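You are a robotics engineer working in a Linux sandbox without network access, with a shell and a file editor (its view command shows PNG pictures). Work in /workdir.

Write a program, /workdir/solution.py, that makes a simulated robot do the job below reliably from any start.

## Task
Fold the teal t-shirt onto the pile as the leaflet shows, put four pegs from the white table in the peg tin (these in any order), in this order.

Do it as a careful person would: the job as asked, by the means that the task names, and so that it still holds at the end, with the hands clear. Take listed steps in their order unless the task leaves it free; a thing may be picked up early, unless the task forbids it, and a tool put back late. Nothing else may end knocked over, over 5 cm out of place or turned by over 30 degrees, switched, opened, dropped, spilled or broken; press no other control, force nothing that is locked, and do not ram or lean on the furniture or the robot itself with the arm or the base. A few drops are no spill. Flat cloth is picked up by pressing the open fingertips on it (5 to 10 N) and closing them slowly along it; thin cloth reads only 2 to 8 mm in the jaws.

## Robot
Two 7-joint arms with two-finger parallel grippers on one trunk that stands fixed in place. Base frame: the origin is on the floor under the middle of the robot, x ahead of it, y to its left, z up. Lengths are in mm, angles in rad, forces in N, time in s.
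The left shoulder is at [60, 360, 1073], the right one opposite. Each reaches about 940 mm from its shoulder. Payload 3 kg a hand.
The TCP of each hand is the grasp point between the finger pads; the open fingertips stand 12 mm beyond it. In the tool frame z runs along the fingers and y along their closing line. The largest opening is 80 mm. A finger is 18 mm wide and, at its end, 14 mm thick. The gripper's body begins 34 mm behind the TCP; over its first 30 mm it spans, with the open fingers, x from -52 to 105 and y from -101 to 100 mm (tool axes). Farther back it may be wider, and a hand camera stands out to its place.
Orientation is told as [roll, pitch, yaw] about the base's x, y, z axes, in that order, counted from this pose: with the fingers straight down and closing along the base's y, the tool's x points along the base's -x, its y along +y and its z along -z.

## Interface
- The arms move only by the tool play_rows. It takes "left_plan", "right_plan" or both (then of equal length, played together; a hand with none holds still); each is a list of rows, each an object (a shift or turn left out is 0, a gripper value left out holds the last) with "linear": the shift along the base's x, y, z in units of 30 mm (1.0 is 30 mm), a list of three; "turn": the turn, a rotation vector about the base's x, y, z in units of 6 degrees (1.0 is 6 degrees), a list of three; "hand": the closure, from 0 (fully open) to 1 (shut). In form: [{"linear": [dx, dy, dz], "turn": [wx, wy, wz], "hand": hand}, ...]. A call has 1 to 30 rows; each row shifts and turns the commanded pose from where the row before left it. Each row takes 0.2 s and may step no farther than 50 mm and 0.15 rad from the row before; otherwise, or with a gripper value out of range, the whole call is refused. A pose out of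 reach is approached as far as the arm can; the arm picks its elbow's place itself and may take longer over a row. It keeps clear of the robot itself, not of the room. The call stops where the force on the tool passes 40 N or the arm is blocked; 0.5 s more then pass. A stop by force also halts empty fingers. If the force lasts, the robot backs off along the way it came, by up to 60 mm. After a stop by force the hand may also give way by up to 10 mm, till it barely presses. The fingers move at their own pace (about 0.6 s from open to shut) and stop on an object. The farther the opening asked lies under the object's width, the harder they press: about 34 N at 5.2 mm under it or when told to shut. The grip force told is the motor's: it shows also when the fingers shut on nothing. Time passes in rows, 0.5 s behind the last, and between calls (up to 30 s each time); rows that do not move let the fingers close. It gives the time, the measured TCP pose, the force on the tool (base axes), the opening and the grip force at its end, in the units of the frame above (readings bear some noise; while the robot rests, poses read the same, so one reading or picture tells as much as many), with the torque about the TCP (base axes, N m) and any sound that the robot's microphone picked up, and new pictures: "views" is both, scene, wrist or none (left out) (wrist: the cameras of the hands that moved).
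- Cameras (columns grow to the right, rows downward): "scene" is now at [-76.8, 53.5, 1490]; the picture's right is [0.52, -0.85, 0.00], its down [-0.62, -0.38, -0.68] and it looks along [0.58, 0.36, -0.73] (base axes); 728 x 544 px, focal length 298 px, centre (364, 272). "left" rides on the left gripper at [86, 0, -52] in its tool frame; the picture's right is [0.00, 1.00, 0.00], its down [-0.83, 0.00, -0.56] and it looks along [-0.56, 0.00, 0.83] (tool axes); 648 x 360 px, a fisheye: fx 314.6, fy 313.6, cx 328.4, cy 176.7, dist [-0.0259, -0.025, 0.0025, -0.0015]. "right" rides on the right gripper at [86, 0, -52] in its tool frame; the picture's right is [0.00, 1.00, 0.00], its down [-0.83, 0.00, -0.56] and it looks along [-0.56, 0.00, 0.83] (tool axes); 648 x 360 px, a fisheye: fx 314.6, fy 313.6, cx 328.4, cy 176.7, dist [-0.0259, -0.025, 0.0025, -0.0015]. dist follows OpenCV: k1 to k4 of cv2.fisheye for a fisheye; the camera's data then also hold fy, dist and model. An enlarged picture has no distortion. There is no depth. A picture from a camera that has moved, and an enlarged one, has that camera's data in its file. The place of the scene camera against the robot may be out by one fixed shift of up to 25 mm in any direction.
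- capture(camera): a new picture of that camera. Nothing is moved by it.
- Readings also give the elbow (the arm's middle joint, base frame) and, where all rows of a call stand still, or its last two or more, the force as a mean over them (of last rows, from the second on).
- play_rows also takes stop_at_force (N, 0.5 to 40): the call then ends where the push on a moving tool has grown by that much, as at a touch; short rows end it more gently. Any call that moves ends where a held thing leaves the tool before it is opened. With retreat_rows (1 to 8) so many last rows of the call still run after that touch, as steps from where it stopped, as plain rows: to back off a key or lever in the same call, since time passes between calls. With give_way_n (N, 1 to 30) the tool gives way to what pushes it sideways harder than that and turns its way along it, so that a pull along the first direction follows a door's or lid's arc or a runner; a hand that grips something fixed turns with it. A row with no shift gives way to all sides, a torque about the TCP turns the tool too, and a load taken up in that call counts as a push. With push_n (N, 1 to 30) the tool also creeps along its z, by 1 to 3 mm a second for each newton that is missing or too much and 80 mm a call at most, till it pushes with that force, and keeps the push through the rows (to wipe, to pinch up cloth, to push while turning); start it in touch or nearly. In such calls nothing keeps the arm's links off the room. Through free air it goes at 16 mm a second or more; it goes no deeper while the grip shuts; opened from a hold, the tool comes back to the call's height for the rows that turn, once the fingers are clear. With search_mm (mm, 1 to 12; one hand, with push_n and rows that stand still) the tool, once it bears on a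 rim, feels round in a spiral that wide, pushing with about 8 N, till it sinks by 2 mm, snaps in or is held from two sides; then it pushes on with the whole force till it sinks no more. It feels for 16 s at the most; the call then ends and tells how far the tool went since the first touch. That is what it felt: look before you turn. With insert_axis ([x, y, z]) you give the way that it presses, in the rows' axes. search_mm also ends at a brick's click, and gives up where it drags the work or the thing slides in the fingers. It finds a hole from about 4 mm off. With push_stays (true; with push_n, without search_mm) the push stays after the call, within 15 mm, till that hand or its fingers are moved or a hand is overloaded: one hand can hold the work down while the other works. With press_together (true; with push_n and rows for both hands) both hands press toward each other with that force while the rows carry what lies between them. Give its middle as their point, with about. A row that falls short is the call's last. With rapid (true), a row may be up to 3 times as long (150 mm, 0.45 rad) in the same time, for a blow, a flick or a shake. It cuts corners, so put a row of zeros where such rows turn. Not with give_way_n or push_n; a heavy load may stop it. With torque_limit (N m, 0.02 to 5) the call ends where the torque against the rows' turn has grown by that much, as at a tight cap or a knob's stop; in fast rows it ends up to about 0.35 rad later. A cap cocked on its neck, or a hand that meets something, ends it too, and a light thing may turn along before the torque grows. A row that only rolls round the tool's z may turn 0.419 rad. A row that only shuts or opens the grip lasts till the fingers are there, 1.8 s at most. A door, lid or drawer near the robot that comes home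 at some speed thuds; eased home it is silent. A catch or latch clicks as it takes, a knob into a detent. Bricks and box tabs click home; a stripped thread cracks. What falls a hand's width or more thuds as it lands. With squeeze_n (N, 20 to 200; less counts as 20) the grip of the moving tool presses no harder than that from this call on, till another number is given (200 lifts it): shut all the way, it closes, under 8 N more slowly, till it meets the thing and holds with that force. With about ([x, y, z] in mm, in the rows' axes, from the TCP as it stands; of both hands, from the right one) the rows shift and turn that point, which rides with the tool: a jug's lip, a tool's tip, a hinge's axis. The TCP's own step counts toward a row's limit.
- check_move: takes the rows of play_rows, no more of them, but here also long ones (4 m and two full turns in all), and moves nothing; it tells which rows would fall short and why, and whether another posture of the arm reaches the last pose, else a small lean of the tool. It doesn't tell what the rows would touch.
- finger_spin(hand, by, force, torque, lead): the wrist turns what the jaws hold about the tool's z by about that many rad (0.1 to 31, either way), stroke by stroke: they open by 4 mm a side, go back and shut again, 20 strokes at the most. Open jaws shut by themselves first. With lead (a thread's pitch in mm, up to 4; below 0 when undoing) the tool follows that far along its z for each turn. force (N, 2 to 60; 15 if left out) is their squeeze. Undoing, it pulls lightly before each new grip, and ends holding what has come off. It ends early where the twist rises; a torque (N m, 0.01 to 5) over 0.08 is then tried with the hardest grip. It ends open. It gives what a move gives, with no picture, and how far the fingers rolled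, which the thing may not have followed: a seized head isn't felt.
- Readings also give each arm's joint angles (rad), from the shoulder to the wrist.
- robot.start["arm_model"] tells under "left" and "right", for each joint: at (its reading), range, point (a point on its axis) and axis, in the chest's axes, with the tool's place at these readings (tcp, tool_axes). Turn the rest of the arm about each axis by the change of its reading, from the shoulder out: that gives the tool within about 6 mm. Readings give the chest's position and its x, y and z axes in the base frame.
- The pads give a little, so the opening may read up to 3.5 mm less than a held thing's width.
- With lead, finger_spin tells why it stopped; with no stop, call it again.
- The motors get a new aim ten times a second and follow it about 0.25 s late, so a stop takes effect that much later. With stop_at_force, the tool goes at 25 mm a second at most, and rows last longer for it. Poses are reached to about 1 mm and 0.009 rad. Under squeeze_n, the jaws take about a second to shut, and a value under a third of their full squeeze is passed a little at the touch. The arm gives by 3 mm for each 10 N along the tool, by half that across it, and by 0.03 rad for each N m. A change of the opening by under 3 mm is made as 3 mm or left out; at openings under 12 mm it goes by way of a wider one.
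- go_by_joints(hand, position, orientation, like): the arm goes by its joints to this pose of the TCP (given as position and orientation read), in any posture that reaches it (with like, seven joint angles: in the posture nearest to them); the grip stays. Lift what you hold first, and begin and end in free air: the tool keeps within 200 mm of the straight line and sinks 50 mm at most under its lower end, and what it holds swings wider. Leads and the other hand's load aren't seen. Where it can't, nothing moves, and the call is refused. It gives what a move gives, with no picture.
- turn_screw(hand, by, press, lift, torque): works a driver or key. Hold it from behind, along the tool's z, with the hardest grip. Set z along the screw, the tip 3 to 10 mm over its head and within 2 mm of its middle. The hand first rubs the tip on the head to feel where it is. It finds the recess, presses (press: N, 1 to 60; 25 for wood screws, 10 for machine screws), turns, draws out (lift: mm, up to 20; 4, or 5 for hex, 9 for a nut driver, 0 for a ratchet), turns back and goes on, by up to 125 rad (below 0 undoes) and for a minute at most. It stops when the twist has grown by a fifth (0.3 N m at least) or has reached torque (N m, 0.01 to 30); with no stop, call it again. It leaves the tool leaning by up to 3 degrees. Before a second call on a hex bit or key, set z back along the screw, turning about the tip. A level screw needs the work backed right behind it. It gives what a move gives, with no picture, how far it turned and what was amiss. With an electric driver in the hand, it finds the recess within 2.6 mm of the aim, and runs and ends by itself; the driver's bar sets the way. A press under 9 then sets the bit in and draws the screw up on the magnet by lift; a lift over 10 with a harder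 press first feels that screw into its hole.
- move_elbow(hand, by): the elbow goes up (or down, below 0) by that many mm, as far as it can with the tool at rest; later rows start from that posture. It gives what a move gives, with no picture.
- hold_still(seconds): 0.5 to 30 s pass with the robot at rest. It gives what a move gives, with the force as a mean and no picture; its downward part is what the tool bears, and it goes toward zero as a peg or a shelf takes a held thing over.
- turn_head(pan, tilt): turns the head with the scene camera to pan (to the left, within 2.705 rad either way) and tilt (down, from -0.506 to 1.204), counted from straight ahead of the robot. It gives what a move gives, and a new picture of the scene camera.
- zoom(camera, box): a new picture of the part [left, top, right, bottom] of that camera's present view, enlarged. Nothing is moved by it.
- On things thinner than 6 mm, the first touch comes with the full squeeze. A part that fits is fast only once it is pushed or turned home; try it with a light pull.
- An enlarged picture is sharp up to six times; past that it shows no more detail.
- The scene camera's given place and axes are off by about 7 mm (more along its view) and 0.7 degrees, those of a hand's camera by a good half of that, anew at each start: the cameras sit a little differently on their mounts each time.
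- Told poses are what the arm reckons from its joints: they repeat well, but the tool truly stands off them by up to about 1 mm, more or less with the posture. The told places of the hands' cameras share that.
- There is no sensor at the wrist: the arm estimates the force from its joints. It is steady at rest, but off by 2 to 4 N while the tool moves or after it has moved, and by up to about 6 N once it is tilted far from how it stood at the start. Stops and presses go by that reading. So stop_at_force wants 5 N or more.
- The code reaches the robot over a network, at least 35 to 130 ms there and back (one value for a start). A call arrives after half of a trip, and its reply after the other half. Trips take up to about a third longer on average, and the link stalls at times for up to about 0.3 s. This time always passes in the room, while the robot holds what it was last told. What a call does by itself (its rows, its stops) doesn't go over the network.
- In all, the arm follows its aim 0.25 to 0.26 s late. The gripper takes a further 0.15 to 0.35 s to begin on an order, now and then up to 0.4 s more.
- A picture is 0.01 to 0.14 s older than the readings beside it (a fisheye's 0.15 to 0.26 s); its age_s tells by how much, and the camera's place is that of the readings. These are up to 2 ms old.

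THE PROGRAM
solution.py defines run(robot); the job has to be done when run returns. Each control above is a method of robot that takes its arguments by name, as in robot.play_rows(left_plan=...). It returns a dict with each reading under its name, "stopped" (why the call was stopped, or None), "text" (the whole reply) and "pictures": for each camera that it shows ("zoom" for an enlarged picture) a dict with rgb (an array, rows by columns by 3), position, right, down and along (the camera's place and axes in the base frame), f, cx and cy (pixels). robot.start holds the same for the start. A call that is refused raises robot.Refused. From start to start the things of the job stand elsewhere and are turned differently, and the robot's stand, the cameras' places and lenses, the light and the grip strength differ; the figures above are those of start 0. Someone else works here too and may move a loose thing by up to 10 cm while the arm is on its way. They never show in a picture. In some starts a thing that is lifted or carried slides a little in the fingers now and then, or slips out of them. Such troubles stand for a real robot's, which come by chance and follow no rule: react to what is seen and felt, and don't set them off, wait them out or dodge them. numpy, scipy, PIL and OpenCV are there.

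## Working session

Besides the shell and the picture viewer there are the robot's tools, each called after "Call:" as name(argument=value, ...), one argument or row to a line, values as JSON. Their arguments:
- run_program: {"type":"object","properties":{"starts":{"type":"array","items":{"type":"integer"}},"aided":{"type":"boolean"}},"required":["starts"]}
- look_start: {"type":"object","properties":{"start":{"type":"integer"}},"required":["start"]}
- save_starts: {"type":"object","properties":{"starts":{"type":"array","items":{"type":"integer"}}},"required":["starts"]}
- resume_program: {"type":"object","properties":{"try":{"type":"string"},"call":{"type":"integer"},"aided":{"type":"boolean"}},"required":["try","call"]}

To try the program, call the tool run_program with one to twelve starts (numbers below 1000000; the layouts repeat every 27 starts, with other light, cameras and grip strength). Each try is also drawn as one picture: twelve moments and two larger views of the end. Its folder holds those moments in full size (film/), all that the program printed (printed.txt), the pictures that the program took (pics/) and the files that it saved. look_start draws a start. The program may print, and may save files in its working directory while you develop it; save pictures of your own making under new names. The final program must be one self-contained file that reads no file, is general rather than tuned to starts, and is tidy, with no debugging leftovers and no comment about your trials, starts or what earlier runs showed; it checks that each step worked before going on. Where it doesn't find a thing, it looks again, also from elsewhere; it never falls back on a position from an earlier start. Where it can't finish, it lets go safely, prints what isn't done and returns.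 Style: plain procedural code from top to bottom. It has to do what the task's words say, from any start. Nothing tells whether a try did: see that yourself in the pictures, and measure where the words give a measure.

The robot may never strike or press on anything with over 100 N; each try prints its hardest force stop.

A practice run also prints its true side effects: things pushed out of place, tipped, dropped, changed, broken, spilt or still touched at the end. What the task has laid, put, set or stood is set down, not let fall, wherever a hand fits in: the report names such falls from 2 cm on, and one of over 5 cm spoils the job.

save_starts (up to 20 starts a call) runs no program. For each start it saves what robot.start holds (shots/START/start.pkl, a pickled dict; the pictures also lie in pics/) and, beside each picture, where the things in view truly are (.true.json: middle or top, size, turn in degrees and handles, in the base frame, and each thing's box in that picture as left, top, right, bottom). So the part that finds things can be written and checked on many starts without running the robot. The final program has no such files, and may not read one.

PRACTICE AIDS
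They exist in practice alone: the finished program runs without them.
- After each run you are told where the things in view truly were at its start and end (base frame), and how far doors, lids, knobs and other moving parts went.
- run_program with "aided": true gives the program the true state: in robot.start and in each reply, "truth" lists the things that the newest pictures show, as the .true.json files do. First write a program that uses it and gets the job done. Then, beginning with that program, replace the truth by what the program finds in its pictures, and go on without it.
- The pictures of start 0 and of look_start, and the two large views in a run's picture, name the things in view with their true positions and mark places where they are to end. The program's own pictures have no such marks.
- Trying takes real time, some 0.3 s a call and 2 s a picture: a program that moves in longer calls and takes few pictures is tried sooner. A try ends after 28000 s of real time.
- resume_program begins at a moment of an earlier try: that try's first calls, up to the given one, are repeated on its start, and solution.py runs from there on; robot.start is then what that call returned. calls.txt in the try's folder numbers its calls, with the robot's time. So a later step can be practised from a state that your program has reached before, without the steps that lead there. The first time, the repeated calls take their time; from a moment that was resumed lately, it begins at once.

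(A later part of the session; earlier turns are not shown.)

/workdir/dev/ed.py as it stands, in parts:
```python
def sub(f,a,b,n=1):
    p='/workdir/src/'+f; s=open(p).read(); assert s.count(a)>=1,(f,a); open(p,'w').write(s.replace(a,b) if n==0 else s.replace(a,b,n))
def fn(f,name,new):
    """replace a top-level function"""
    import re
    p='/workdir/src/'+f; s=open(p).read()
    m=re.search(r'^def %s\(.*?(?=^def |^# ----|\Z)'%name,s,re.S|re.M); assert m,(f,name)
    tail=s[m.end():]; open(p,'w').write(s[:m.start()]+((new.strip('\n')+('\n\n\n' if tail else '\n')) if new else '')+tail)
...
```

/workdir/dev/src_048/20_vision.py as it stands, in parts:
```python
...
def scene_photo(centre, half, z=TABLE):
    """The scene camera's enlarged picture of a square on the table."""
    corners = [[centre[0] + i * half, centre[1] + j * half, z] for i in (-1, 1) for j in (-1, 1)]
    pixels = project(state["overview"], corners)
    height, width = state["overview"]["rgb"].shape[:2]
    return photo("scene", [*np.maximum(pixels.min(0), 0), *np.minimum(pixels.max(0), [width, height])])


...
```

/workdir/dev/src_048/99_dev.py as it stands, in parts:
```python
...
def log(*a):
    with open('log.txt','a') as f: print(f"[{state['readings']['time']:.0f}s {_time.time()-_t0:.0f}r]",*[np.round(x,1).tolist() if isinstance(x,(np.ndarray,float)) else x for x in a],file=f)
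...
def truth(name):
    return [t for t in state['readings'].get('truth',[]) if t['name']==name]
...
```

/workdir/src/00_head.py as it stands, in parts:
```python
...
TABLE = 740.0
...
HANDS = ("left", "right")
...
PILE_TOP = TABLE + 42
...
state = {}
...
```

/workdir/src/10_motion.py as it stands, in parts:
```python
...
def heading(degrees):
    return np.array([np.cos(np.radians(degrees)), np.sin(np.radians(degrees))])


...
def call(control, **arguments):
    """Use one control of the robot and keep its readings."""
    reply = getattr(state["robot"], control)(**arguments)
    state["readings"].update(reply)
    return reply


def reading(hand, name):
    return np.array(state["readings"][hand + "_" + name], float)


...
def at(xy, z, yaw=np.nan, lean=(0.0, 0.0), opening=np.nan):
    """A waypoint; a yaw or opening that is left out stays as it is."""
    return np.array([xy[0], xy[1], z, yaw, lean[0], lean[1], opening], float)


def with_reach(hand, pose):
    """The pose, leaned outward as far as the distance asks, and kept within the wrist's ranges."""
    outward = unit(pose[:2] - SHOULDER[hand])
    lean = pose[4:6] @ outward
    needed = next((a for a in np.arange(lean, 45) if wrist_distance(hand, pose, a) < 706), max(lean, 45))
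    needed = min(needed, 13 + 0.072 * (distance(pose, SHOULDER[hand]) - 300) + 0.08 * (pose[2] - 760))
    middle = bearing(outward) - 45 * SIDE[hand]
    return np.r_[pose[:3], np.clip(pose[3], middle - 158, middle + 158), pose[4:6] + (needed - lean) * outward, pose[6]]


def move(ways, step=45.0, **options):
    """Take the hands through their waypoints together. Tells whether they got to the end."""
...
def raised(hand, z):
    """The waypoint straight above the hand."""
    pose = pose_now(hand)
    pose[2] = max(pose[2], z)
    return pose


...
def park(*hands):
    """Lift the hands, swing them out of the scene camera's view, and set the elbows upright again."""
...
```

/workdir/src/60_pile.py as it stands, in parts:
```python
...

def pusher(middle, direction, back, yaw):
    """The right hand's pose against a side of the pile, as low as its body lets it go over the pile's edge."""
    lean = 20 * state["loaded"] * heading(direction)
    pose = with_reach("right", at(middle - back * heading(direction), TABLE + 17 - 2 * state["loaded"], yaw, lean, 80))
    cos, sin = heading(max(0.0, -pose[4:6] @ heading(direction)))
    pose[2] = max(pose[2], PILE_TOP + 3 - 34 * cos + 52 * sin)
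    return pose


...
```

```bash
cd /workdir/src; cat 75_spread.py 99_dev.py; cat /tmp/x5.py; cat /tmp/run_full.py; cat mk.sh
```

```text
# ---------------------------------------------------------------- taking hold of cloth

def holds_cloth(hand):
    return state["opening"][hand] == 0 and 0.8 < reading(hand, "opening") < 12


def pinch(bites, opening=28):
    """Press the open fingertips on the cloth at these poses, shut them and lift a little."""
    def above(height, jaws=np.nan):
        return {hand: [np.r_[pose[:2], pose[2] + height, pose[3:6], jaws]] for hand, pose in bites.items()}

    bites = {hand: with_reach(hand, pose) for hand, pose in bites.items()}
    move({hand: above(70, opening)[hand] + above(32)[hand] for hand in bites})
    if move(above(0), step=6, stop_at_force=25):
        set_jaws(bites, 0, squeeze_n=200)
    move(above(15), step=15)
    return all(holds_cloth(hand) for hand in bites)


def let_go(*hands, opening=32):
    """Open the hands where they are and lift them."""
    set_jaws(hands, opening)
    move({hand: [raised(hand, 880)] for hand in hands}, step=35)


def take_corner(hand, corner, outward, yaw, inset=9, window=90):
    """Find a corner of the shirt again with the hand's camera, and pinch it that far inside its edge."""
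    far, ahead = not reaches(hand, corner), unit(corner - SHOULDER[hand])
    yaw = easy_yaw(hand, corner, bearing(ahead) if far or on_map(state["leaflet_gap"], corner) < 45 < abs(wrap(yaw)) else yaw, 360)
    for again in range(3):
        move({hand: [raised(hand, 880), at(corner - 70 * far * ahead, 880, yaw, opening=28)]})
        corner = best_bite(hand, shirt_mask(photo(hand)), corner, outward, yaw, window, (11 + 4 * again, inset + 2 * again))
        if corner is None:
            return False
        if pinch({hand: at(corner, TABLE + TIP - min(again, 1), yaw)}, max(inset, 11) + 13 + 3 * again):
            return True
        let_go(hand)
    return False


def take_pair(corners, inset):
    """Pinch two corners, each given with its outward direction: the left one with the left hand.
    A corner out of its hand's reach is only drawn nearer."""
    corners = dict(zip(HANDS, sorted(corners, key=lambda corner: -corner[0][1])))
    for hand, (corner, outward) in corners.items():
        if not reaches(hand, corner - 15 * outward, 22):
            nearer = HANDS[int(corner[1] < 0)]
            if take_corner(nearer, corner, outward, bearing(-outward), window=130):
                goal = state["hem"] + [-220, 120 * SIDE[hand]]
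                move({nearer: [raised(nearer, 800), at(goal, 800), at(goal, 775)]}, step=30)
            return False
    first, second = sorted(HANDS, key=lambda hand: corners[hand][0][0])
    return take_in_turn(first, corners[first], second, corners[second], inset)


def take_in_turn(first, near, second, far, inset, slack=0):
    """Pinch the nearer corner, draw it aside if it is in the other arm's way, and pinch the farther one."""
    line = near[0] - far[0]
    if not take_corner(first, *near, bearing(-line), inset):
        return False
    aside = 90 * SIDE[first] + np.clip(wrap(bearing(line) - 90 * SIDE[first]), -55, 55)
    if abs(wrap(aside - bearing(line))) > 3:
        place = far[0] + (np.linalg.norm(line) + slack - 30) * heading(aside)
        move({first: [at(place, TABLE + 45, easy_yaw(first, place, aside + 180, 360))]}, step=25)
    return take_corner(second, *far, aside, inset) and holds_cloth(first)


# ---------------------------------------------------------------- spreading the shirt

def choose_work_place():
    """Find where the spread shirt's hem can lie: clear of the other things, within reach of both hands,
    and so far out that the shoulders lie on the table."""
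    things = within(MAP, state["tin"], TIN) | within(MAP, state["pile"], PILE, 8)
    state["clear"] = gap_to(things | (state["leaflet_gap"] < 8))
    options = [(edge_at(y) + depth, y) for depth in range(200, 451, 5) for y in range(-200, 201, 10)]
    options = np.array([place for place in options if both_reach(np.add(place, [-12, 0]), 10, 40)])
    if abs(bearing(state["inward"])) > 12 or not len(options):
        raise GiveUp("no part of the table is within reach of both hands")
    room, (x, y) = on_map(state["clear"], options[:, None] - SHIRT).min(1), options.T
    strain = np.maximum(0, np.hypot(x - 60, np.abs(y) + 300) - 805)
    score = 3 * np.minimum(room, 18) + 0.2 * np.minimum(room, 45) + 0.5 * np.minimum(x - edge_at(y), 400) + 0.1 * x
    state["hem"] = options[np.argmax(score - 0.3 * strain - 0.04 * np.abs(y))]


def work_area():
    return (np.abs(MAP[..., 1] - state["hem"][1]) < 330) & (MAP[..., 0] < state["hem"][0] + 100)


def pair(x, z, width, way=90.0, y=None):
    """The two hands' poses on a line through the work place, the left hand toward that direction."""
    middle = np.array([x, state["hem"][1] if y is None else y])
    return {hand: at(middle + SIDE[hand] * width / 2 * heading(way), z, way - 90 - 90 * SIDE[hand]) for hand in HANDS}


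def move_pair(waypoints, step):
    """Take both hands through these pairs of poses. Tells whether they got there and still hold the shirt."""
    arrived = move({hand: [poses[hand] for poses in waypoints] for hand in HANDS}, step)
    return arrived and all(holds_cloth(hand) for hand in HANDS)


def trail(hand):
    """Lift the shirt clear of the table by one hand, and lay it out in a line toward that hand's side."""
    side, y = SIDE[hand], state["hem"][1]
    lanes = edge_at(y) + np.arange(150, 40, -10)
    line = np.stack([np.zeros(12), np.linspace(y - 260, y + 260, 12)], -1)
    x = max(lanes, key=lambda lane: min(90, on_map(state["clear"], line + [lane, 0]).min()))
    start = pose_now(hand)
    move({hand: [raised(hand, 1000), at((start[:2] + [x, y]) / 2, 1300, -90 * side)]}, step=40)
    other = HANDS[hand == "left"]
    if holds_cloth(hand):
        move({hand: [at([x, y + 330 * side], 1300)]}, step=35)
        clear_pegs(work_area(), [other])
        move({hand: [at([x, y - 230 * side], 1300), at([x, y + 270 * side], 815)]}, step=35)
    return holds_cloth(hand)


def take_ends(mask):
    """Get two ends of a crumpled shirt: a tip of it, and then the tip that trails farthest behind that one."""
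    points = MAP[mask]
    hands = [hand for hand in HANDS if in_reach(hand, points.mean(0), 270, 740)]
    hand = hands[state["steps"].count("ends") // 3 % len(hands)] if hands else HANDS[int(points[:, 1].mean() < 0)]
    other = HANDS[hand == "left"]
    outward = heading((160 - 55 * (len(state["steps"]) - 1)) * SIDE[hand])
    tip = best_bite(hand, mask, points.mean(0), outward, bearing(-outward), 300, (11, 16))
    if tip is None or not take_corner(hand, tip, outward, bearing(-outward), 16) or not trail(hand):
        return False
    points = MAP[look_at_shirt([other]) & on_table(MAP) & in_reach(other, MAP, 280, 860)]
    if not len(points):
        return False
    offsets = points - pose_now(hand)[:2]
    farthest = np.argmax(np.linalg.norm(offsets, axis=1))
    outward = unit(offsets[farthest])
    return take_corner(other, points[farthest], outward, bearing(-outward), 16) and holds_cloth(hand)


def hang(z, widest):
    """Lift the shirt by both hands and draw it taut between them. Gives their distance, or None if it is lost."""
    width = min(distance(pose_now("left"), pose_now("right")) - 10, widest)
    x = edge_at(state["hem"][1]) + 120
    if not move_pair([{hand: raised(hand, 800) for hand in HANDS}, pair(x + 40, 950, width), pair(x, z, width)], 35):
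        return None
    slack = reading("right", "ft_force")[1] - reading("left", "ft_force")[1]
    while width < widest:
        width = min(width + 20, widest)
        if not move_pair([pair(x, z, width)], 10):
            return None
        if reading("right", "ft_force")[1] - reading("left", "ft_force")[1] > slack + 8:
            return width - 15
    return width


def lay(length, width):
    """Draw the hanging shirt over the table's edge, so that it comes to lie flat, and let it go."""
    edge, (x, y) = edge_at(state["hem"][1]), state["hem"]
    last = width
    while last > 290 and on_map(state["clear"], [[x, y + last / 2], [x, y - last / 2]]).min() < 25:
        last -= 10
    top = TABLE + length
    held = move_pair([pair(edge - 35, top + 10, width), pair(edge - 40, top - 140, width), pair(edge + 15, top - 190, width),
                      pair(edge + 0.38 * (x - edge), (top + TABLE) / 2 - 35, width), pair(x - 140, 870, width),
                      pair(x - 25, 803, last), pair(x - 15, 785, last)], 25)
    if held:
        let_go(*HANDS)
    return held


def swap_hands(width):
    """Lay the hem down pointing away from the robot and take it again the other way round."""
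    edge = edge_at(state["hem"][1])
    length = min(width, 775 - edge - 45)
    x, way = min(edge + 200, 775 - length / 2), 75 + length / 3
    y = next(y for y in np.arange(state["hem"][1] + 150, -400, -10) if reaches("right", [x + length / 2, y], 18))
    if not move_pair([pair(x, 1250, length, way - 40, y - 300), pair(x, 900, length, way - 20, y - 130),
                      pair(x, 775, length, way, y)], 30):
        return False
    near, far = (pose_now(hand)[:2] + [0, 15] for hand in HANDS)
    let_go(*HANDS)
    park(*HANDS)
    return take_in_turn("right", (near, heading(way - 45)), "left", (far, heading(way - 135)), HEM_BITE, width - length)


def spread_by_hem():
    """With both hem corners in the hands, lay the shirt face down with its collar toward the robot."""
    width = hang(1200, 315)
    if width and flower_shows(*(pose_now("left")[:3] + pose_now("right")[:3]) / 2):
        width = hang(1200, 315) if swap_hands(width) else None
    return bool(width) and lay(450, width)


def put_down():
    """Lower whatever the hands still hold onto the work place and let it go."""
    for hand in HANDS:
        if holds_cloth(hand) and "hem" in state:
            place = [edge_at(state["hem"][1]) + 180, state["hem"][1] + 150 * SIDE[hand]]
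            move({hand: [at(place, max(pose_now(hand)[2], 820)), at(place, 820)]}, step=35)
        if state["opening"][hand] == 0:
            let_go(hand)
        park(hand)


def spread():
    """Take the next step toward an open shirt, but no step three times running.
    Tells whether the shirt has been laid out by its hem."""
    mask, steps = look_at_shirt(), state["steps"]
    hem = straight_hem(mask) if steps[-2:] != ["hem"] * 2 else None
    tips = free_tips(mask) if not hem and steps[-2:] != ["tips"] * 2 else None
    steps.append("hem" if hem else "tips" if tips else "ends")
    note(mask, 0, steps[-1], pts=[c[0] + [i, j] for c in hem or tips or [] for i in (-3, 0, 3) for j in (-3, 0, 3)])
    if hem:
        if take_pair(hem, HEM_BITE) and spread_by_hem():
            return True
    elif take_pair(tips, 9) if tips else take_ends(mask):
        width = hang(1100, 520)
        if width:
            lay(335, width)
    put_down()
    return False

import time as _time, pickle as _pickle
_t0=_time.time()
def log(*a):
    with open('log.txt','a') as f: print(f"[{state['readings']['time']:.0f}s {_time.time()-_t0:.0f}r]",*[np.round(x,1).tolist() if isinstance(x,(np.ndarray,float)) else x for x in a],file=f)
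_call=call
def call(control,**a):
    r=_call(control,**a); state['n']=state.get('n',0)+1
    bad=[k for k in r if 'out of reach' in k]
    if control in('play_rows',):
        hs=[h for h in HANDS if h+'_plan' in a]
        log('#%d'%state['n'],*[f"{h[0]} {np.round(pose_now(h)[:6]).astype(int).tolist()} F{r[h+'_ft_force']} o{r[h+'_opening']} g{r[h+'_grasp_force']}"+(" J%s"%np.round(r[h+'_joint angles'],1).tolist() if bad or abs(r[h+'_joint angles'][2])>0.6 else "") for h in hs],(r['stopped'] or '')[:110],*[k[:30]+str(r[k])[:150] for k in bad])
    return r
def truth(name):
    return [t for t in state['readings'].get('truth',[]) if t['name']==name]
_sp=scene_photo
def scene_photo(*a):
    state['last']=_sp(*a); return state['last']
def note(mask,*a,pts=None,z=743.,centre=None,half=330):
    t=truth('teal t-shirt'); t={k:t[0].get(k) for k in('own_corners','corners','neck','top_z')} if t else None
    state['k']=state.get('k',0)+1; log('NOTE',state['k'],*a,t)
    _pickle.dump(dict(mask=np.packbits(mask),a=a,t=t,edge=state['edge'],hem=state.get('hem'),n=state['n']),open('note%02d.pkl'%state['k'],'wb'))
    k=half/300; xy=grid([state['edge'][0]+220,state['hem'][1]] if centre is None else centre,half,k); im=top_view(state['last'],xy,z).copy()
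    if pts is None and len(a) and np.shape(a[0])==(3,): pts=laid(a[0],SHIRT)
    for q in ([] if pts is None else pts): cv2.circle(im,tuple(((xy[0,0]-q)/k)[::-1].astype(int).tolist()),1,(255,0,0),-1)
    cv2.putText(im,' '.join('%.2f'%x if isinstance(x,float) else str(x)[:22] for x in a[1:]),(2,30),0,0.9,(255,255,0),2)
    cv2.imwrite('note%02d.jpg'%state['k'],im[...,::-1])
def dump(name='state.pkl'):
    _pickle.dump({k:v for k,v in state.items() if k not in('robot','readings','last','photo','views')},open(name,'wb')); log('DUMP',name,state['n'])
IDS={109400642: 0, 104040621: 1, 107899949: 2, 107840547: 3, 104160389: 4, 102760661: 5, 106380316: 6, 103700939: 7, 107760340: 8, 101130925: 9, 101260904: 10, 102540187: 11, 102110407: 12, 109020159: 13, 108270344: 14, 107120305: 15, 101279964: 16, 109130986: 17, 107430252: 18, 105580085: 19, 103810908: 20, 106140023: 21, 106550617: 22, 106950227: 23, 104980164: 24, 100860626: 25, 100530762: 26}
def ident(robot):
    return IDS.get(int(round(robot.start["right_position"][2]*10))*10000+int(round(robot.start["left_position"][2]*10))%10000,-1)
def hemline(shape,mask):
    p=in_pattern(shape,mask); return np.array([p[np.abs(p[:,1]-v)<8,0].min(initial=99) for v in(-135,-70,0,70,135)]).astype(int)
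_ph=photo
def photo(*a):
    state['photo']=_ph(*a); return state['photo']
def note_pile(shirt):
    state['k']=state.get('k',0)+1; im=np.maximum(state['views'][1],state['views'][-1]).astype(np.uint8)
    scene_photo(state['pile']['middle'],170,790); t=truth('teal t-shirt'); y=truth('folded yellow t-shirt')
    ax=np.array([heading(state['pile']['angle']),heading(state['pile']['angle']+90)]).T
    rel=lambda P:[np.r_[(np.array(p[:2])-state['pile']['middle'])@ax,p[2]].round().astype(int).tolist() for p in P]
    if t: log('TRUE',state['k'],'corners',rel(t[0]['corners']),'own',rel(t[0]['own_corners']),'neck',rel([t[0]['neck']]),t[0]['top_z'],'yellow',rel([q['centre'] for q in y]),[round(wrap(q['yaw']+90-state['pile']['angle'],180)) for q in y])
    _pickle.dump(dict(shirt=np.packbits(shirt),t=t,y=y,pile=state['pile']),open('pile%02d.pkl'%state['k'],'wb'))
    cv2.rectangle(im,(105,86),(295,314),(255,0,0),1); cv2.imwrite('note%02d.jpg'%state['k'],im[30:-30,30:-30,::-1])
    note(np.zeros(1,bool),centre=state['pile']['middle'],half=170,z=795.)
def after(step):
    log('AFTER',step.__name__,'hem',state.get('hem'),'edge',state['edge'],'home',state['home']['middle'],state['home']['angle'],'pile',state['pile']['middle'],state['pile']['angle'])
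    if step is shirt_onto_pile and 'hem' in state:
        scene_photo(state['pile']['middle'],170,790); note(np.zeros(1,bool),centre=state['pile']['middle'],half=170,z=795.); dump()


def hanging():
    p=(pose_now('left')+pose_now('right'))/2; pic=scene_photo(p,190,p[2]-120); state['k']=state.get('k',0)+1
    t=truth('teal t-shirt'); log('HANG',state['k'],t[0]['own_corners'] if t else None)
    cv2.imwrite('note%02d.jpg'%state['k'],cv2.resize(pic['rgb'],(600,600))[...,::-1])
def snap(tag='',half=200,z=800.,centre=None):
    pic=scene_photo(state['pile']['middle'] if centre is None else centre,half,z); state['k']=state.get('k',0)+1
    t=truth('teal t-shirt'); ax=np.array([heading(state['pile']['angle']),heading(state['pile']['angle']+90)]).T
    rel=lambda P:[np.r_[(np.array(p[:2])-state['pile']['middle'])@ax,p[2]-782].round().astype(int).tolist() for p in P]
    if t: log('SNAP',state['k'],tag,'corners',rel(t[0]['corners']),'own',rel(t[0]['own_corners']),'neck',rel([t[0]['neck']]),t[0]['top_z']-782)
    im=pic['rgb']; im=cv2.resize(im,(600,600*im.shape[0]//im.shape[1])).copy(); cv2.putText(im,tag,(2,30),0,0.9,(255,255,0),2)
    cv2.imwrite('note%02d.jpg'%state['k'],im[...,::-1])
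def run(robot):
    state.update(robot=robot,readings=dict(robot.start),opening=dict.fromkeys(HANDS,80.0),loaded=True,mounts={c:np.zeros(6) for c in('scene',*HANDS)})
    park(*HANDS)
    state["overview"] = dict(call("turn_head", pan=0.0, tilt=0.78)["pictures"]["scene"], camera="scene")
    def tr():
        scene_photo([640,-460],220); log([(t['centre'],t['yaw']) for n in('yellow','red') for t in truth('folded %s t-shirt'%n)])
    def P(x,y,z,yaw,lean): return with_reach('right',at([x,y],z,yaw,lean*heading(yaw),80))
    log('free'); move({'right':[at([474,-430],900,-14,opening=80),P(474,-430,820,-14,20),P(474,-430,755,-14,20)]})
    for x in(485,500,515,530): move({'right':[P(x,-430-(x-474)/4,755,-14,20)]},step=10)
    tr()
    log('push755')
    move({'right':[P(550,-470,755,-3,20)]},step=10)
    for x in(570,580,590,600): move({'right':[P(x,-470,755,-3,20)]},step=10)
    tr(); log('push760'); move({'right':[P(590,-470,760,-3,20)]},step=10)
    for x in(610,620,630): move({'right':[P(x,-470,760,-3,20)]},step=10)
    tr(); log('push757 upright'); move({'right':[P(620,-470,757,-3,0)]},step=10)
    for x in(645,655,665): move({'right':[P(x,-470,757,-3,0)]},step=10)
    tr()
def setup(robot):
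    log(ident(robot))
#!/bin/bash
# builds a development solution.py: all parts + dev hooks + stdin
cd /workdir/src; cat [0-8]*.py 99_dev.py - > /workdir/solution.py; python3 -m py_compile /workdir/solution.py
```

```bash
cd /workdir; ls runs | tail -20; cat runs/052*/log.txt | cut -c1-260
```

```text
048_start23
048_start3
048_start6
048_start8
048_start9
049_start13
050_start23
051_start27
051_start28
051_start32
051_start33
051_start37
051_start38
051_start39
051_start44
051_start47
051_start50
051_start51
051_start53
052_start33
[3s 2r] #1 l [389, 601, 1100, 0, 0, 0] F[0.3, 0.4, 1.4] o80.0 g0.0 r [390, -600, 1100, 0, 0, 0] F[1.6, 0.1, -0.4] o80.0 g0.0 
[7s 5r] free
[11s 7r] #5 r [474, -430, 756, -14, 20, -5] F[2.1, -0.5, -0.6] o80.0 g0.0 J[0.4, 0.6, -0.6, 2.7, -0.6, -0.5, 0.7] 
[12s 8r] #6 r [485, -432, 754, -14, 20, -5] F[0.0, -0.4, 1.0] o80.0 g0.1 
[13s 8r] #7 r [496, -436, 755, -14, 19, -5] F[0.7, 0.8, 0.8] o80.0 g0.2 stopped in row 2 (right hand): the force on the tool passed its limit at 40 N (the readings are from after the
[14s 9r] #8 r [503, -438, 755, -14, 19, -5] F[-0.1, -0.5, -0.5] o80.0 g0.0 stopped in row 2 (right hand): the force on the tool passed its limit at 40 N (the readings are from after the
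[15s 10r] #9 r [508, -439, 755, -14, 19, -5] F[-0.3, -0.5, -0.4] o80.0 g0.0 stopped in row 2 (right hand): the force on the tool passed its limit at 40 N (the readings are from after the
[15s 11r] [([701.0, -476.0, 771.0], -93.0), ([699.0, -487.0, 750.0], -96.0)]
[15s 11r] push755
[16s 11r] #11 r [519, -447, 755, -11, 19, -4] F[0.1, -1.8, 0.8] o80.0 g0.0 stopped in row 3 (right hand): the force on the tool passed its limit at 40 N (the readings are from after the
[18s 12r] #12 r [542, -457, 755, -7, 20, -2] F[2.5, -1.4, 0.6] o80.0 g0.0 stopped in row 5 (right hand): the force on the tool passed its limit at 40 N (the readings are from after the
[19s 13r] #13 r [550, -460, 755, -6, 20, -2] F[1.0, 0.4, -0.2] o80.0 g0.1 stopped in row 3 (right hand): the force on the tool passed its limit at 40 N (the readings are from after the
[20s 15r] #14 r [590, -469, 755, -3, 20, -1] F[2.5, 0.5, 0.6] o80.0 g0.1 
[21s 16r] #15 r [600, -471, 756, -3, 20, -1] F[-0.2, -1.8, -1.3] o80.0 g0.0 
[21s 17r] [([728.0, -478.0, 771.0], -89.0), ([727.0, -486.0, 750.0], -92.0)]
[21s 17r] push760
[22s 18r] #17 r [590, -470, 760, -3, 20, -1] F[2.6, -1.0, 0.0] o80.0 g0.0 
[24s 19r] #18 r [610, -471, 760, -3, 20, -1] F[0.0, 0.4, 1.5] o80.0 g0.1 
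[24s 20r] #19 r [620, -470, 760, -3, 20, -1] F[-0.2, 0.3, -0.3] o80.0 g0.1 
[25s 21r] #20 r [630, -470, 760, -3, 20, -1] F[0.7, -1.5, -1.1] o80.0 g0.0 
[25s 22r] [([757.0, -479.0, 771.0], -90.0), ([757.0, -488.0, 750.0], -93.0)]
[25s 22r] push757 upright
[27s 23r] #22 r [620, -470, 757, -3, 1, 0] F[2.4, -1.7, -0.8] o80.0 g0.0 
[28s 24r] #23 r [645, -470, 757, -3, 0, 0] F[-0.8, -0.2, -0.6] o80.0 g0.0 
[29s 25r] #24 r [656, -470, 757, -3, 0, 0] F[-0.9, -0.1, 3.0] o80.0 g0.1 
[30s 26r] #25 r [664, -471, 757, -3, 0, 0] F[0.4, -0.2, -1.1] o80.0 g0.0 
[30s 27r] [([788.0, -480.0, 771.0], -89.0), ([788.0, -489.0, 750.0], -92.0)]
```

```bash
cd /workdir; grep -h "limit\|force" runs/051*/log.txt | cut -c1-260 | head -80
```

```text
[62s 81r] #55 r [456, -316, 756, 7, 0, 0] F[0.8, -0.4, 0.6] o15.4 g40.9 stopped in row 1 (right hand): the force on the tool changed by as much as was asked; the commanded pose now l
[102s 138r] #82 l [518, 116, 770, -20, 1, 0] F[-1.3, -0.4, 0.2] o27.2 g0.1 stopped in row 6 (left hand): the force on the tool changed by as much as was asked; the commanded pose now li
[307s 1030r] #200 l [616, 442, 757, 8, 0, 0] F[0.8, -0.8, 0.9] o15.0 g40.3 stopped in row 1 (left hand): the force on the tool changed by as much as was asked; the commanded pose now li
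[684s 2712r] #404 r [406, -373, 755, -4, 15, -1] F[0.3, 0.2, 0.0] o80.0 g0.0 J[-1.7, -0.8, 2.1, 2.7, 2.1, 0.6, -1.4] stopped in row 6 (right hand): the force on the tool passed its limit at 40 N (the readings are from after the
[747s 2852r] #443 l [868, 509, 774, 10, 11, 2] F[-1.2, -0.2, 2.2] o15.4 g40.8 stopped in row 2 (left hand): the force on the tool changed by as much as was asked; the commanded pose now li
[769s 2886r] #458 l [872, 484, 776, 9, 12, 2] F[-1.3, 0.9, 1.8] o15.4 g41.1 stopped in row 2 (left hand): the force on the tool changed by as much as was asked; the commanded pose now li
[788s 2919r] #473 l [868, 509, 790, 10, 12, 2] F[-1.2, -0.2, 1.6] o15.4 g40.4 stopped in row 2 (left hand): the force on the tool changed by as much as was asked; the commanded pose now li
[45s 63r] #41 l [554, 451, 761, 10, 0, 0] F[0.3, -0.3, 0.0] o15.5 g42.0 stopped in row 1 (left hand): the force on the tool changed by as much as was asked; the commanded pose now li
[1891s 7038r] #1046 r [485, -433, 755, -14, 19, -5] F[3.1, -1.1, 0.6] o80.0 g0.1 stopped in row 3 (right hand): the force on the tool passed its limit at 40 N (the readings are from after the
[1903s 7051r] #1052 r [498, -436, 754, -14, 19, -5] F[0.6, -0.3, 0.2] o80.0 g0.3 stopped in row 4 (right hand): the force on the tool passed its limit at 40 N (the readings are from after the
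[1915s 7064r] #1058 r [492, -436, 755, -14, 19, -5] F[-0.4, -0.7, -0.4] o80.0 g0.1 stopped in row 3 (right hand): the force on the tool passed its limit at 40 N (the readings are from after the
[1928s 7079r] #1064 r [504, -439, 755, -14, 19, -5] F[-1.3, -1.0, 0.0] o79.9 g0.0 stopped in row 5 (right hand): the force on the tool passed its limit at 40 N (the readings are from after the
[1941s 7098r] #1070 r [506, -439, 755, -14, 19, -5] F[-1.6, -0.2, 0.4] o80.0 g0.0 J[0.4, 0.7, -0.7, 2.6, -0.8, -0.5, 1.0] stopped in row 4 (right hand): the force on the tool passed its limit at 40 N (the readings are from after the
[1954s 7114r] #1076 r [489, -435, 754, -14, 19, -5] F[0.0, -1.7, -0.2] o79.9 g0.0 stopped in row 3 (right hand): the force on the tool passed its limit at 40 N (the readings are from after the
[1967s 7129r] #1083 r [495, -436, 755, -14, 20, -5] F[-0.9, -0.2, 0.7] o80.0 g0.6 stopped in row 4 (right hand): the force on the tool passed its limit at 40 N (the readings are from after the
[1980s 7147r] #1089 r [513, -442, 755, -13, 19, -5] F[1.0, -3.3, 0.6] o79.9 g0.0 stopped in row 5 (right hand): the force on the tool passed its limit at 40 N (the readings are from after the
[1992s 7162r] #1095 r [495, -444, 755, -11, 20, -4] F[1.0, -1.4, -0.2] o80.0 g0.0 stopped in row 3 (right hand): the force on the tool passed its limit at 40 N (the readings are from after the
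[2038s 7219r] #1127 l [797, 207, 772, -12, 0, 0] F[0.1, -0.1, 1.6] o15.5 g41.6 stopped in row 2 (left hand): the force on the tool changed by as much as was asked; the commanded pose now li
[2061s 7249r] #1142 l [792, 183, 776, -13, 0, 0] F[-0.4, -0.2, 2.4] o15.4 g42.2 stopped in row 2 (left hand): the force on the tool changed by as much as was asked; the commanded pose now li
[2083s 7277r] #1157 l [797, 207, 788, -13, 0, 0] F[-0.1, 0.0, 2.4] o15.5 g41.8 stopped in row 2 (left hand): the force on the tool changed by as much as was asked; the commanded pose now li
[40s 64r] #41 l [501, 450, 756, 12, 0, 0] F[-0.5, 0.6, 0.9] o15.4 g27.9 stopped in row 1 (left hand): the force on the tool changed by as much as was asked; the commanded pose now li
[532s 2053r] #311 l [810, 233, 772, -10, 0, 0] F[-0.8, -0.8, 2.0] o15.7 g27.8 stopped in row 2 (left hand): the force on the tool changed by as much as was asked; the commanded pose now li
[554s 2089r] #326 l [805, 207, 776, -10, 0, 0] F[1.7, -1.4, 0.9] o15.4 g28.1 stopped in row 2 (left hand): the force on the tool changed by as much as was asked; the commanded pose now li
[576s 2128r] #341 l [810, 234, 788, -10, 0, 0] F[-0.1, -1.6, 3.0] o15.7 g28.6 stopped in row 2 (left hand): the force on the tool changed by as much as was asked; the commanded pose now li
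[554s 2035r] #330 l [875, 373, 773, 0, 9, 0] F[1.8, 1.4, 1.1] o15.4 g43.2 stopped in row 2 (left hand): the force on the tool changed by as much as was asked; the commanded pose now li
[578s 2081r] #346 l [877, 347, 776, 0, 10, 0] F[0.9, 1.2, -0.1] o15.2 g43.1 stopped in row 2 (left hand): the force on the tool changed by as much as was asked; the commanded pose now li
[599s 2119r] #361 l [876, 372, 790, 0, 10, 0] F[1.3, 1.0, 0.4] o15.4 g43.2 stopped in row 2 (left hand): the force on the tool changed by as much as was asked; the commanded pose now li
[2541s 8691r] #1366 r [632, -290, 755, -25, 18, -9] F[0.6, 0.3, 0.2] o79.7 g0.1 stopped in row 18 (right hand): the force on the tool passed its limit at 40 N (the readings are from after th
[2600s 8761r] #1404 l [686, 583, 772, 19, 0, 0] F[-0.6, 0.2, 3.0] o15.5 g31.6 stopped in row 2 (left hand): the force on the tool changed by as much as was asked; the commanded pose now li
[2650s 8806r] #1435 l [696, 558, 776, 19, 0, 0] F[-0.1, 1.1, 3.8] o15.5 g32.0 stopped in row 2 (left hand): the force on the tool changed by as much as was asked; the commanded pose now li
[2702s 8851r] #1466 l [686, 584, 788, 19, 0, 0] F[1.6, 0.0, 1.6] o15.5 g32.1 stopped in row 2 (left hand): the force on the tool changed by as much as was asked; the commanded pose now li
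[84s 99r] #69 r [602, -206, 757, 16, 0, 0] F[0.6, -0.9, 1.6] o15.4 g43.0 stopped in row 1 (right hand): the force on the tool changed by as much as was asked; the commanded pose now l
[1329s 4781r] #735 r [506, -553, 755, 13, 19, 4] F[0.4, -1.1, 0.1] o80.1 g0.0 stopped in row 8 (right hand): the force on the tool passed its limit at 40 N (the readings are from after the
[1367s 4824r] #766 l [787, 418, 772, 4, 0, 0] F[1.3, 3.1, 0.9] o15.4 g42.9 stopped in row 2 (left hand): the force on the tool changed by as much as was asked; the commanded pose now li
[1387s 4844r] #781 l [789, 392, 776, 3, 0, 0] F[0.9, 1.3, 1.0] o15.4 g43.1 stopped in row 2 (left hand): the force on the tool changed by as much as was asked; the commanded pose now li
[1408s 4868r] #796 l [787, 419, 788, 4, 0, 0] F[1.5, 2.6, 0.8] o15.4 g43.0 stopped in row 2 (left hand): the force on the tool changed by as much as was asked; the commanded pose now li
[484s 1930r] #302 l [499, 658, 772, 33, 0, 0] F[-0.4, -2.6, 0.1] o15.6 g39.2 stopped in row 2 (left hand): the force on the tool changed by as much as was asked; the commanded pose now li
[503s 1966r] #317 l [513, 636, 775, 33, 0, 0] F[1.0, -1.0, 1.9] o15.4 g39.3 stopped in row 2 (left hand): the force on the tool changed by as much as was asked; the commanded pose now li
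[547s 2086r] #347 l [499, 660, 788, 33, 0, 0] F[-0.2, -2.5, 1.1] o15.4 g38.9 stopped in row 2 (left hand): the force on the tool changed by as much as was asked; the commanded pose now li
[1346s 5400r] #769 r [455, -297, 755, 7, 19, 2] F[-1.6, -0.5, -0.7] o79.8 g0.0 J[0.7, 0.6, -0.6, 2.7, -0.6, -0.5, 0.7] stopped in row 3 (right hand): the force on the tool passed its limit at 40 N (the readings are from after the
[1363s 5411r] #776 r [460, -297, 755, 7, 19, 2] F[-1.5, -0.8, -0.2] o79.8 g0.1 J[0.7, 0.6, -0.6, 2.7, -0.6, -0.5, 0.7] stopped in row 4 (right hand): the force on the tool passed its limit at 40 N (the readings are from after the
[1378s 5421r] #783 r [455, -298, 755, 7, 20, 2] F[-2.1, -0.4, -0.1] o79.8 g0.1 J[-1.6, -0.9, 2.2, 2.6, 2.1, 0.6, -1.4] stopped in row 3 (right hand): the force on the tool passed its limit at 40 N (the readings are from after the
[1438s 5481r] #822 l [756, 281, 772, -7, 0, 0] F[2.4, 1.3, 1.8] o15.6 g41.5 stopped in row 2 (left hand): the force on the tool changed by as much as was asked; the commanded pose now li
[1457s 5498r] #837 l [752, 254, 775, -8, 0, 0] F[0.5, 1.5, 1.7] o15.6 g42.3 stopped in row 2 (left hand): the force on the tool changed by as much as was asked; the commanded pose now li
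[1480s 5516r] #853 r [472, -307, 756, 7, 0, 0] F[-1.0, -0.1, 2.2] o15.6 g41.6 stopped in row 1 (right hand): the force on the tool changed by as much as was asked; the commanded pose now l
[1508s 5537r] #868 l [756, 280, 788, -8, 0, 0] F[0.5, -0.5, 2.3] o15.3 g41.8 stopped in row 2 (left hand): the force on the tool changed by as much as was asked; the commanded pose now li
[39s 47r] #41 l [508, 394, 756, 5, 0, 0] F[-0.2, -2.2, 1.0] o15.7 g20.1 stopped in row 1 (left hand): the force on the tool changed by as much as was asked; the commanded pose now li
[1152s 4535r] #651 l [718, 431, 771, 5, 0, 0] F[0.7, 0.5, 1.3] o15.7 g19.8 stopped in row 2 (left hand): the force on the tool changed by as much as was asked; the commanded pose now li
[1172s 4563r] #666 l [720, 405, 776, 5, 0, 0] F[-0.6, -1.3, -0.4] o15.7 g19.7 stopped in row 2 (left hand): the force on the tool changed by as much as was asked; the commanded pose now li
[1191s 4586r] #681 l [718, 431, 787, 5, 0, 0] F[-0.5, -0.2, 0.6] o15.7 g20.2 stopped in row 2 (left hand): the force on the tool changed by as much as was asked; the commanded pose now li
```

```bash
cd /workdir; for f in runs/04[3-9]*/log.txt runs/050*/log.txt; do n=$(grep -c "passed its limit" $f); echo "$f $n $(grep "passed its limit" $f | cut -c1-70 | head -3 | tr '\n' '|')"; done; echo; grep -h " r \[[0-9]*, -[0-9]*, 75[4-8], -\?[0-9]*, \(1[5-9]\|2[0-9]\), " runs/04[3-9]*/log.txt runs/05[01]*/log.txt | grep "o80\|o79" | grep -v stopped | cut -c1-110 | head -70
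```

```text
runs/043_start7/log.txt 0 
runs/044_start7/log.txt 0 
runs/045_start12/log.txt 0 
runs/045_start13/log.txt 0 
runs/045_start15/log.txt 0 
runs/045_start19/log.txt 2 [326s 1136r] #202 l [774, 111, 787, -87, 0, -12] F[0.7, 0.1, -1.3] o28|[460s 1599r] #265 r [594, -225, 757, -27, 18, -9] F[1.1, -0.6, 1.6] o7|
runs/045_start2/log.txt 2 [127s 540r] #97 l [762, 104, 795, -17, 0, 0] F[0.5, -0.3, 1.4] o24.6 g|[137s 629r] #105 l [779, 114, 797, -18, 0, 0] F[-1.7, -0.9, 3.8] o27.8|
runs/045_start25/log.txt 0 
runs/045_start4/log.txt 0 
runs/045_start5/log.txt 0 
runs/045_start6/log.txt 0 
runs/045_start7/log.txt 0 
runs/045_start8/log.txt 0 
runs/045_start9/log.txt 0 
runs/046_start15/log.txt 0 
runs/047_start15/log.txt 0 
runs/048_start12/log.txt 0 
runs/048_start13/log.txt 0 
runs/048_start16/log.txt 0 
runs/048_start18/log.txt 0 
runs/048_start2/log.txt 0 
runs/048_start21/log.txt 0 
runs/048_start22/log.txt 1 [552s 2375r] #319 r [533, -386, 764, -3, 20, -1] F[-0.1, -1.8, 0.7] o7|
runs/048_start23/log.txt 1 [478s 2319r] #295 r [790, -86, 752, 18, 0, 0] F[-1.0, 0.1, 0.7] o3.3 g|
runs/048_start3/log.txt 0 
runs/048_start6/log.txt 0 
runs/048_start8/log.txt 4 [734s 3199r] #394 r [476, -408, 764, -19, 19, -7] F[-0.9, 1.3, -1.6] o|[749s 3234r] #401 r [495, -408, 763, -17, 19, -6] F[-2.0, 0.3, -1.5] o|[787s 3340r] #415 r [513, -469, 763, -18, 19, -7] F[-2.5, -0.1, -1.3] |
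runs/048_start9/log.txt 4 [766s 2845r] #416 r [447, -415, 762, -17, 18, -6] F[1.5, -2.0, -0.9] o|[783s 2874r] #423 r [464, -420, 762, -17, 19, -6] F[-0.1, -0.6, -2.2] |[800s 2910r] #430 r [493, -430, 764, -17, 20, -6] F[1.1, -0.8, -0.8] o|
runs/049_start13/log.txt 0 
runs/050_start23/log.txt 0 

[784s 2774r] #447 r [410, -407, 756, 5, 17, 2] F[3.3, 3.0, 0.8] o79.6 g0.0 
[788s 2791r] #448 r [493, -393, 757, 8, 20, 3] F[2.1, 1.6, -2.5] o79.6 g0.0 
[1079s 3583r] #608 r [382, -230, 757, -14, 20, -5] F[0.5, 2.5, 2.4] o80.0 g0.0 J[-1.9, -0.6, 2.4, 2.9, -0.2, -
[1082s 3599r] #609 r [459, -237, 758, -19, 19, -6] F[-1.7, 4.0, 1.2] o80.0 g0.0 J[-2.1, -0.6, 2.5, 2.7, -0.3, 
[455s 1542r] #264 r [375, -244, 757, -13, 18, -5] F[2.3, -0.3, 2.7] o79.8 g0.1 J[-2.0, -0.5, 2.5, 2.9, -0.1, -
[493s 1650r] #277 r [575, -202, 757, -26, 18, -9] F[0.8, -0.4, 1.6] o79.8 g0.0 
[496s 1666r] #278 r [642, -221, 757, -30, 17, -10] F[0.3, -0.1, 1.7] o79.8 g0.4 
[588s 2244r] #345 r [648, -351, 757, -30, 17, -10] F[-1.6, 1.2, 0.7] o80.0 g0.0 J[-2.0, -1.2, 2.2, 2.1, 1.5, 0
[589s 2253r] #346 r [675, -352, 757, -32, 17, -11] F[-1.5, -0.2, 0.1] o80.0 g0.2 J[-2.0, -1.2, 2.1, 2.0, 1.5, 
[516s 1832r] #293 r [334, -646, 757, -10, 20, -3] F[2.0, 0.7, 0.2] o79.6 g0.0 
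[519s 1857r] #294 r [416, -668, 757, -4, 20, -1] F[-0.9, -1.3, -1.4] o79.6 g0.0 
[416s 1459r] #245 r [375, -462, 757, 1, 16, 2] F[-0.8, -1.2, -0.5] o79.6 g0.1 
[419s 1490r] #246 r [491, -443, 757, 0, 20, 0] F[-1.2, -1.6, -1.8] o79.6 g0.0 
[735s 2557r] #430 r [560, -344, 758, -22, 18, -8] F[-3.7, -2.9, 1.8] o79.9 g0.1 J[-1.8, -1.2, 2.1, 2.3, 1.8, 0
[490s 1538r] #296 r [457, -409, 758, 22, 19, 7] F[0.7, 0.6, 0.9] o80.0 g0.0 
[493s 1567r] #297 r [543, -353, 756, 14, 19, 5] F[-1.2, -1.5, 1.2] o80.0 g0.0 
[703s 2777r] #411 r [553, -355, 755, -16, 19, -5] F[-1.5, -0.1, -1.0] o80.0 g0.1 J[-2.0, -0.9, 2.3, 2.3, 1.8, 
[1890s 7037r] #1045 r [480, -433, 755, -14, 19, -5] F[-1.3, -0.9, 1.8] o79.9 g0.1 
[1902s 7050r] #1051 r [479, -432, 755, -14, 20, -5] F[2.2, -1.8, 0.0] o80.0 g0.0 
[1914s 7063r] #1057 r [480, -433, 755, -14, 19, -5] F[0.4, 0.0, -1.1] o80.0 g0.0 
[1926s 7074r] #1063 r [479, -432, 755, -14, 20, -5] F[-0.7, -0.8, 6.4] o79.9 g0.0 
[1939s 7093r] #1069 r [481, -434, 755, -14, 19, -5] F[-0.1, -1.7, 0.6] o80.0 g0.1 J[0.4, 0.7, -0.7, 2.6, -0.8,
[1953s 7113r] #1075 r [480, -433, 754, -14, 19, -5] F[1.7, -1.1, 3.6] o79.8 g0.1 
[1966s 7128r] #1082 r [481, -432, 755, -14, 19, -5] F[1.1, -2.5, 1.3] o79.8 g0.0 
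[1978s 7141r] #1088 r [481, -433, 755, -14, 19, -5] F[1.3, -1.7, 0.3] o80.0 g0.0 
[1991s 7160r] #1094 r [486, -442, 756, -11, 20, -4] F[1.6, -1.7, 1.0] o80.0 g0.0 
[467s 1856r] #272 r [408, -440, 755, 4, 17, 2] F[-0.2, -2.1, 3.9] o79.7 g0.0 
[472s 1927r] #273 r [600, -382, 755, -4, 20, -1] F[-1.0, -2.1, 0.3] o79.7 g0.1 
[510s 1933r] #298 r [538, -591, 755, 27, 18, 9] F[-1.9, -1.9, -0.2] o80.1 g0.1 
[512s 1955r] #299 r [602, -549, 755, 27, 18, 9] F[-3.0, -2.8, 0.6] o80.1 g0.2 
[2537s 8665r] #1365 r [517, -291, 755, -17, 19, -6] F[-1.0, 1.7, 1.5] o79.7 g0.0 
[1326s 4771r] #734 r [454, -561, 755, 12, 20, 4] F[1.6, -0.5, 1.0] o80.1 g0.1 J[-1.3, 0.7, 0.9, 2.5, 1.2, -0.3
[1345s 5400r] #768 r [444, -299, 755, 7, 19, 2] F[-2.3, -1.0, 1.5] o79.8 g0.2 J[0.7, 0.6, -0.6, 2.8, -0.6, -0.
[1361s 5410r] #775 r [445, -299, 755, 7, 19, 2] F[-5.6, -0.8, 6.1] o79.8 g0.0 J[0.7, 0.6, -0.7, 2.8, -0.6, -0.
[1378s 5420r] #782 r [445, -298, 755, 7, 19, 3] F[-2.6, -0.4, 2.2] o79.8 g0.0 J[-1.6, -0.9, 2.2, 2.6, 2.2, 0.6
[1393s 5431r] #789 r [445, -299, 755, 7, 19, 2] F[-0.3, -0.8, 0.5] o79.8 g0.1 J[-1.6, -0.8, 2.2, 2.6, 2.1, 0.6
[1396s 5445r] #790 r [527, -287, 755, 9, 20, 3] F[-5.0, -0.2, -0.9] o79.8 g0.1 J[-1.7, -0.9, 2.2, 2.4, 2.0, 0.
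```

```bash
cd /workdir/dev; cp -r ../src src_052; cat > /tmp/e.py <<'E'
from ed import *
sub('10_motion.py','def with_reach(hand, pose):','def with_reach(hand, pose, spare=0):')
sub('10_motion.py','needed = min(needed, 13 + 0.072','needed = min(needed, 13 - spare + 0.072')
fn('60_pile.py','pusher','''def pusher(middle, direction, back, yaw):
    """The right hand's pose against a side of the pile, as low as its body lets it go over the pile's edge."""
    lean = 20 * state["loaded"] * heading(direction)
    pose = with_reach("right", at(middle - back * heading(direction), TABLE + 17, yaw, lean, 80), 8)
    cos, sin = heading(pose[4:6] @ heading(direction))
    pose[2] = np.clip(PILE_TOP + 3 + 20 * state["loaded"] - 34 * cos - 52 * sin, TABLE + 17, TABLE + 29)
    return pose
''')
E
PYTHONPATH=. python3 /tmp/e.py; cat ed.py; sed -n 1,14p ../src/60_pile.py
cat > /tmp/x6.py <<'E'
def run(robot):
    state.update(robot=robot,readings=dict(robot.start),opening=dict.fromkeys(HANDS,80.0),loaded=True,mounts={c:np.zeros(6) for c in('scene',*HANDS)})
    park(*HANDS)
    state["overview"] = dict(call("turn_head", pan=0.0, tilt=0.78)["pictures"]["scene"], camera="scene")
    def tr():
        scene_photo([640,-460],220); log([(t['centre'],t['yaw']) for n in('yellow','red') for t in truth('folded %s t-shirt'%n)])
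    for x,y,d,L in ((350,-300,7,70),(400,-380,-4,70),(445,-299,7,60),(480,-433,-14,130)):
        p=pusher(np.array([x,y],float),d,0,d); log('push',p)
        move({'right':[raised('right',900),at(p,900,d,opening=80),np.r_[p[:2],TABLE+80,p[3:]]]})
        move({'right':[p]},stop_at_force=12)
        move({'right':[pusher(np.array([x,y])+s*L*heading(d),d,0,d) for s in np.linspace(0,1,6)]},step=10)
        log(reading('right','joint angles'))
        move({'right':[raised('right',900)]}); park('right')
    tr()
E
cd ../src; ./mk.sh < /tmp/x6.py
```

```text
def sub(f,a,b,n=1):
    p='/workdir/src/'+f; s=open(p).read(); assert s.count(a)>=1,(f,a); open(p,'w').write(s.replace(a,b) if n==0 else s.replace(a,b,n))
def fn(f,name,new):
    """replace a top-level function"""
    import re
    p='/workdir/src/'+f; s=open(p).read()
    m=re.search(r'^def %s\(.*?(?=^def |^# ----|\Z)'%name,s,re.S|re.M); assert m,(f,name)
    tail=s[m.end():]; open(p,'w').write(s[:m.start()]+((new.strip('\n')+('\n\n\n' if tail else '\n')) if new else '')+tail)
def add(f,new):
    p='/workdir/src/'+f; s=open(p).read().rstrip('\n'); open(p,'w').write(s+'\n\n\n'+new.strip('\n')+'\n')

# ---------------------------------------------------------------- sliding the pile

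def pusher(middle, direction, back, yaw):
    """The right hand's pose against a side of the pile, as low as its body lets it go over the pile's edge."""
    lean = 20 * state["loaded"] * heading(direction)
    pose = with_reach("right", at(middle - back * heading(direction), TABLE + 17, yaw, lean, 80), 8)
    cos, sin = heading(pose[4:6] @ heading(direction))
    pose[2] = np.clip(PILE_TOP + 3 + 20 * state["loaded"] - 34 * cos - 52 * sin, TABLE + 17, TABLE + 29)
    return pose


def push_pile(side, goal, goal_angle):
    """Push a side of the pile with both open fingers; side is the push's direction, counted from the collar's."""
```

Call:
run_program(
  starts=[33],
  aided=true,
)

```text
start 33: the program ran to its end; ended at 67 s after 27 calls; force stops 0; side effects: none; picture: runs/053_start33/film.png
truly, at the start (base frame, mm): teal t-shirt middle [730.0, -107.0, 763.0], its own corners (two of the hem, then the upper outer ends) [[702.0, -118.0, 751.0], [697.0, -139.0, 741.0], [785.0, -150.0, 741.0], [632.0, -73.0, 741.0]], the middle of its top edge [770.0, -59.0, 742.0], 22% lying open; peg middle [556.0, 301.0, 748.0], turned -26.0 degrees; peg tin inside top [774.0, 179.0, 744.0], turned -20.0 degrees; peg middle [752.0, -311.0, 748.0], turned -145.0 degrees; peg middle [732.0, 445.0, 748.0], turned 172.0 degrees; peg middle [578.0, -267.0, 748.0], turned 132.0 degrees; peg tin middle [774.0, 179.0, 762.0], turned -20.0 degrees; folded yellow t-shirt middle [701.0, -476.0, 771.0], turned -93.0 degrees
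truly, at the end (base frame, mm): teal t-shirt middle [730.0, -107.0, 763.0], its own corners (two of the hem, then the upper outer ends) [[702.0, -118.0, 751.0], [697.0, -139.0, 741.0], [785.0, -150.0, 741.0], [632.0, -73.0, 741.0]], the middle of its top edge [770.0, -59.0, 742.0], 22% lying open; peg middle [556.0, 301.0, 748.0], turned -26.0 degrees; peg tin inside top [774.0, 179.0, 744.0], turned -20.0 degrees; peg middle [752.0, -311.0, 748.0], turned -145.0 degrees; peg middle [732.0, 445.0, 748.0], turned 172.0 degrees; peg middle [578.0, -267.0, 748.0], turned 132.0 degrees
```

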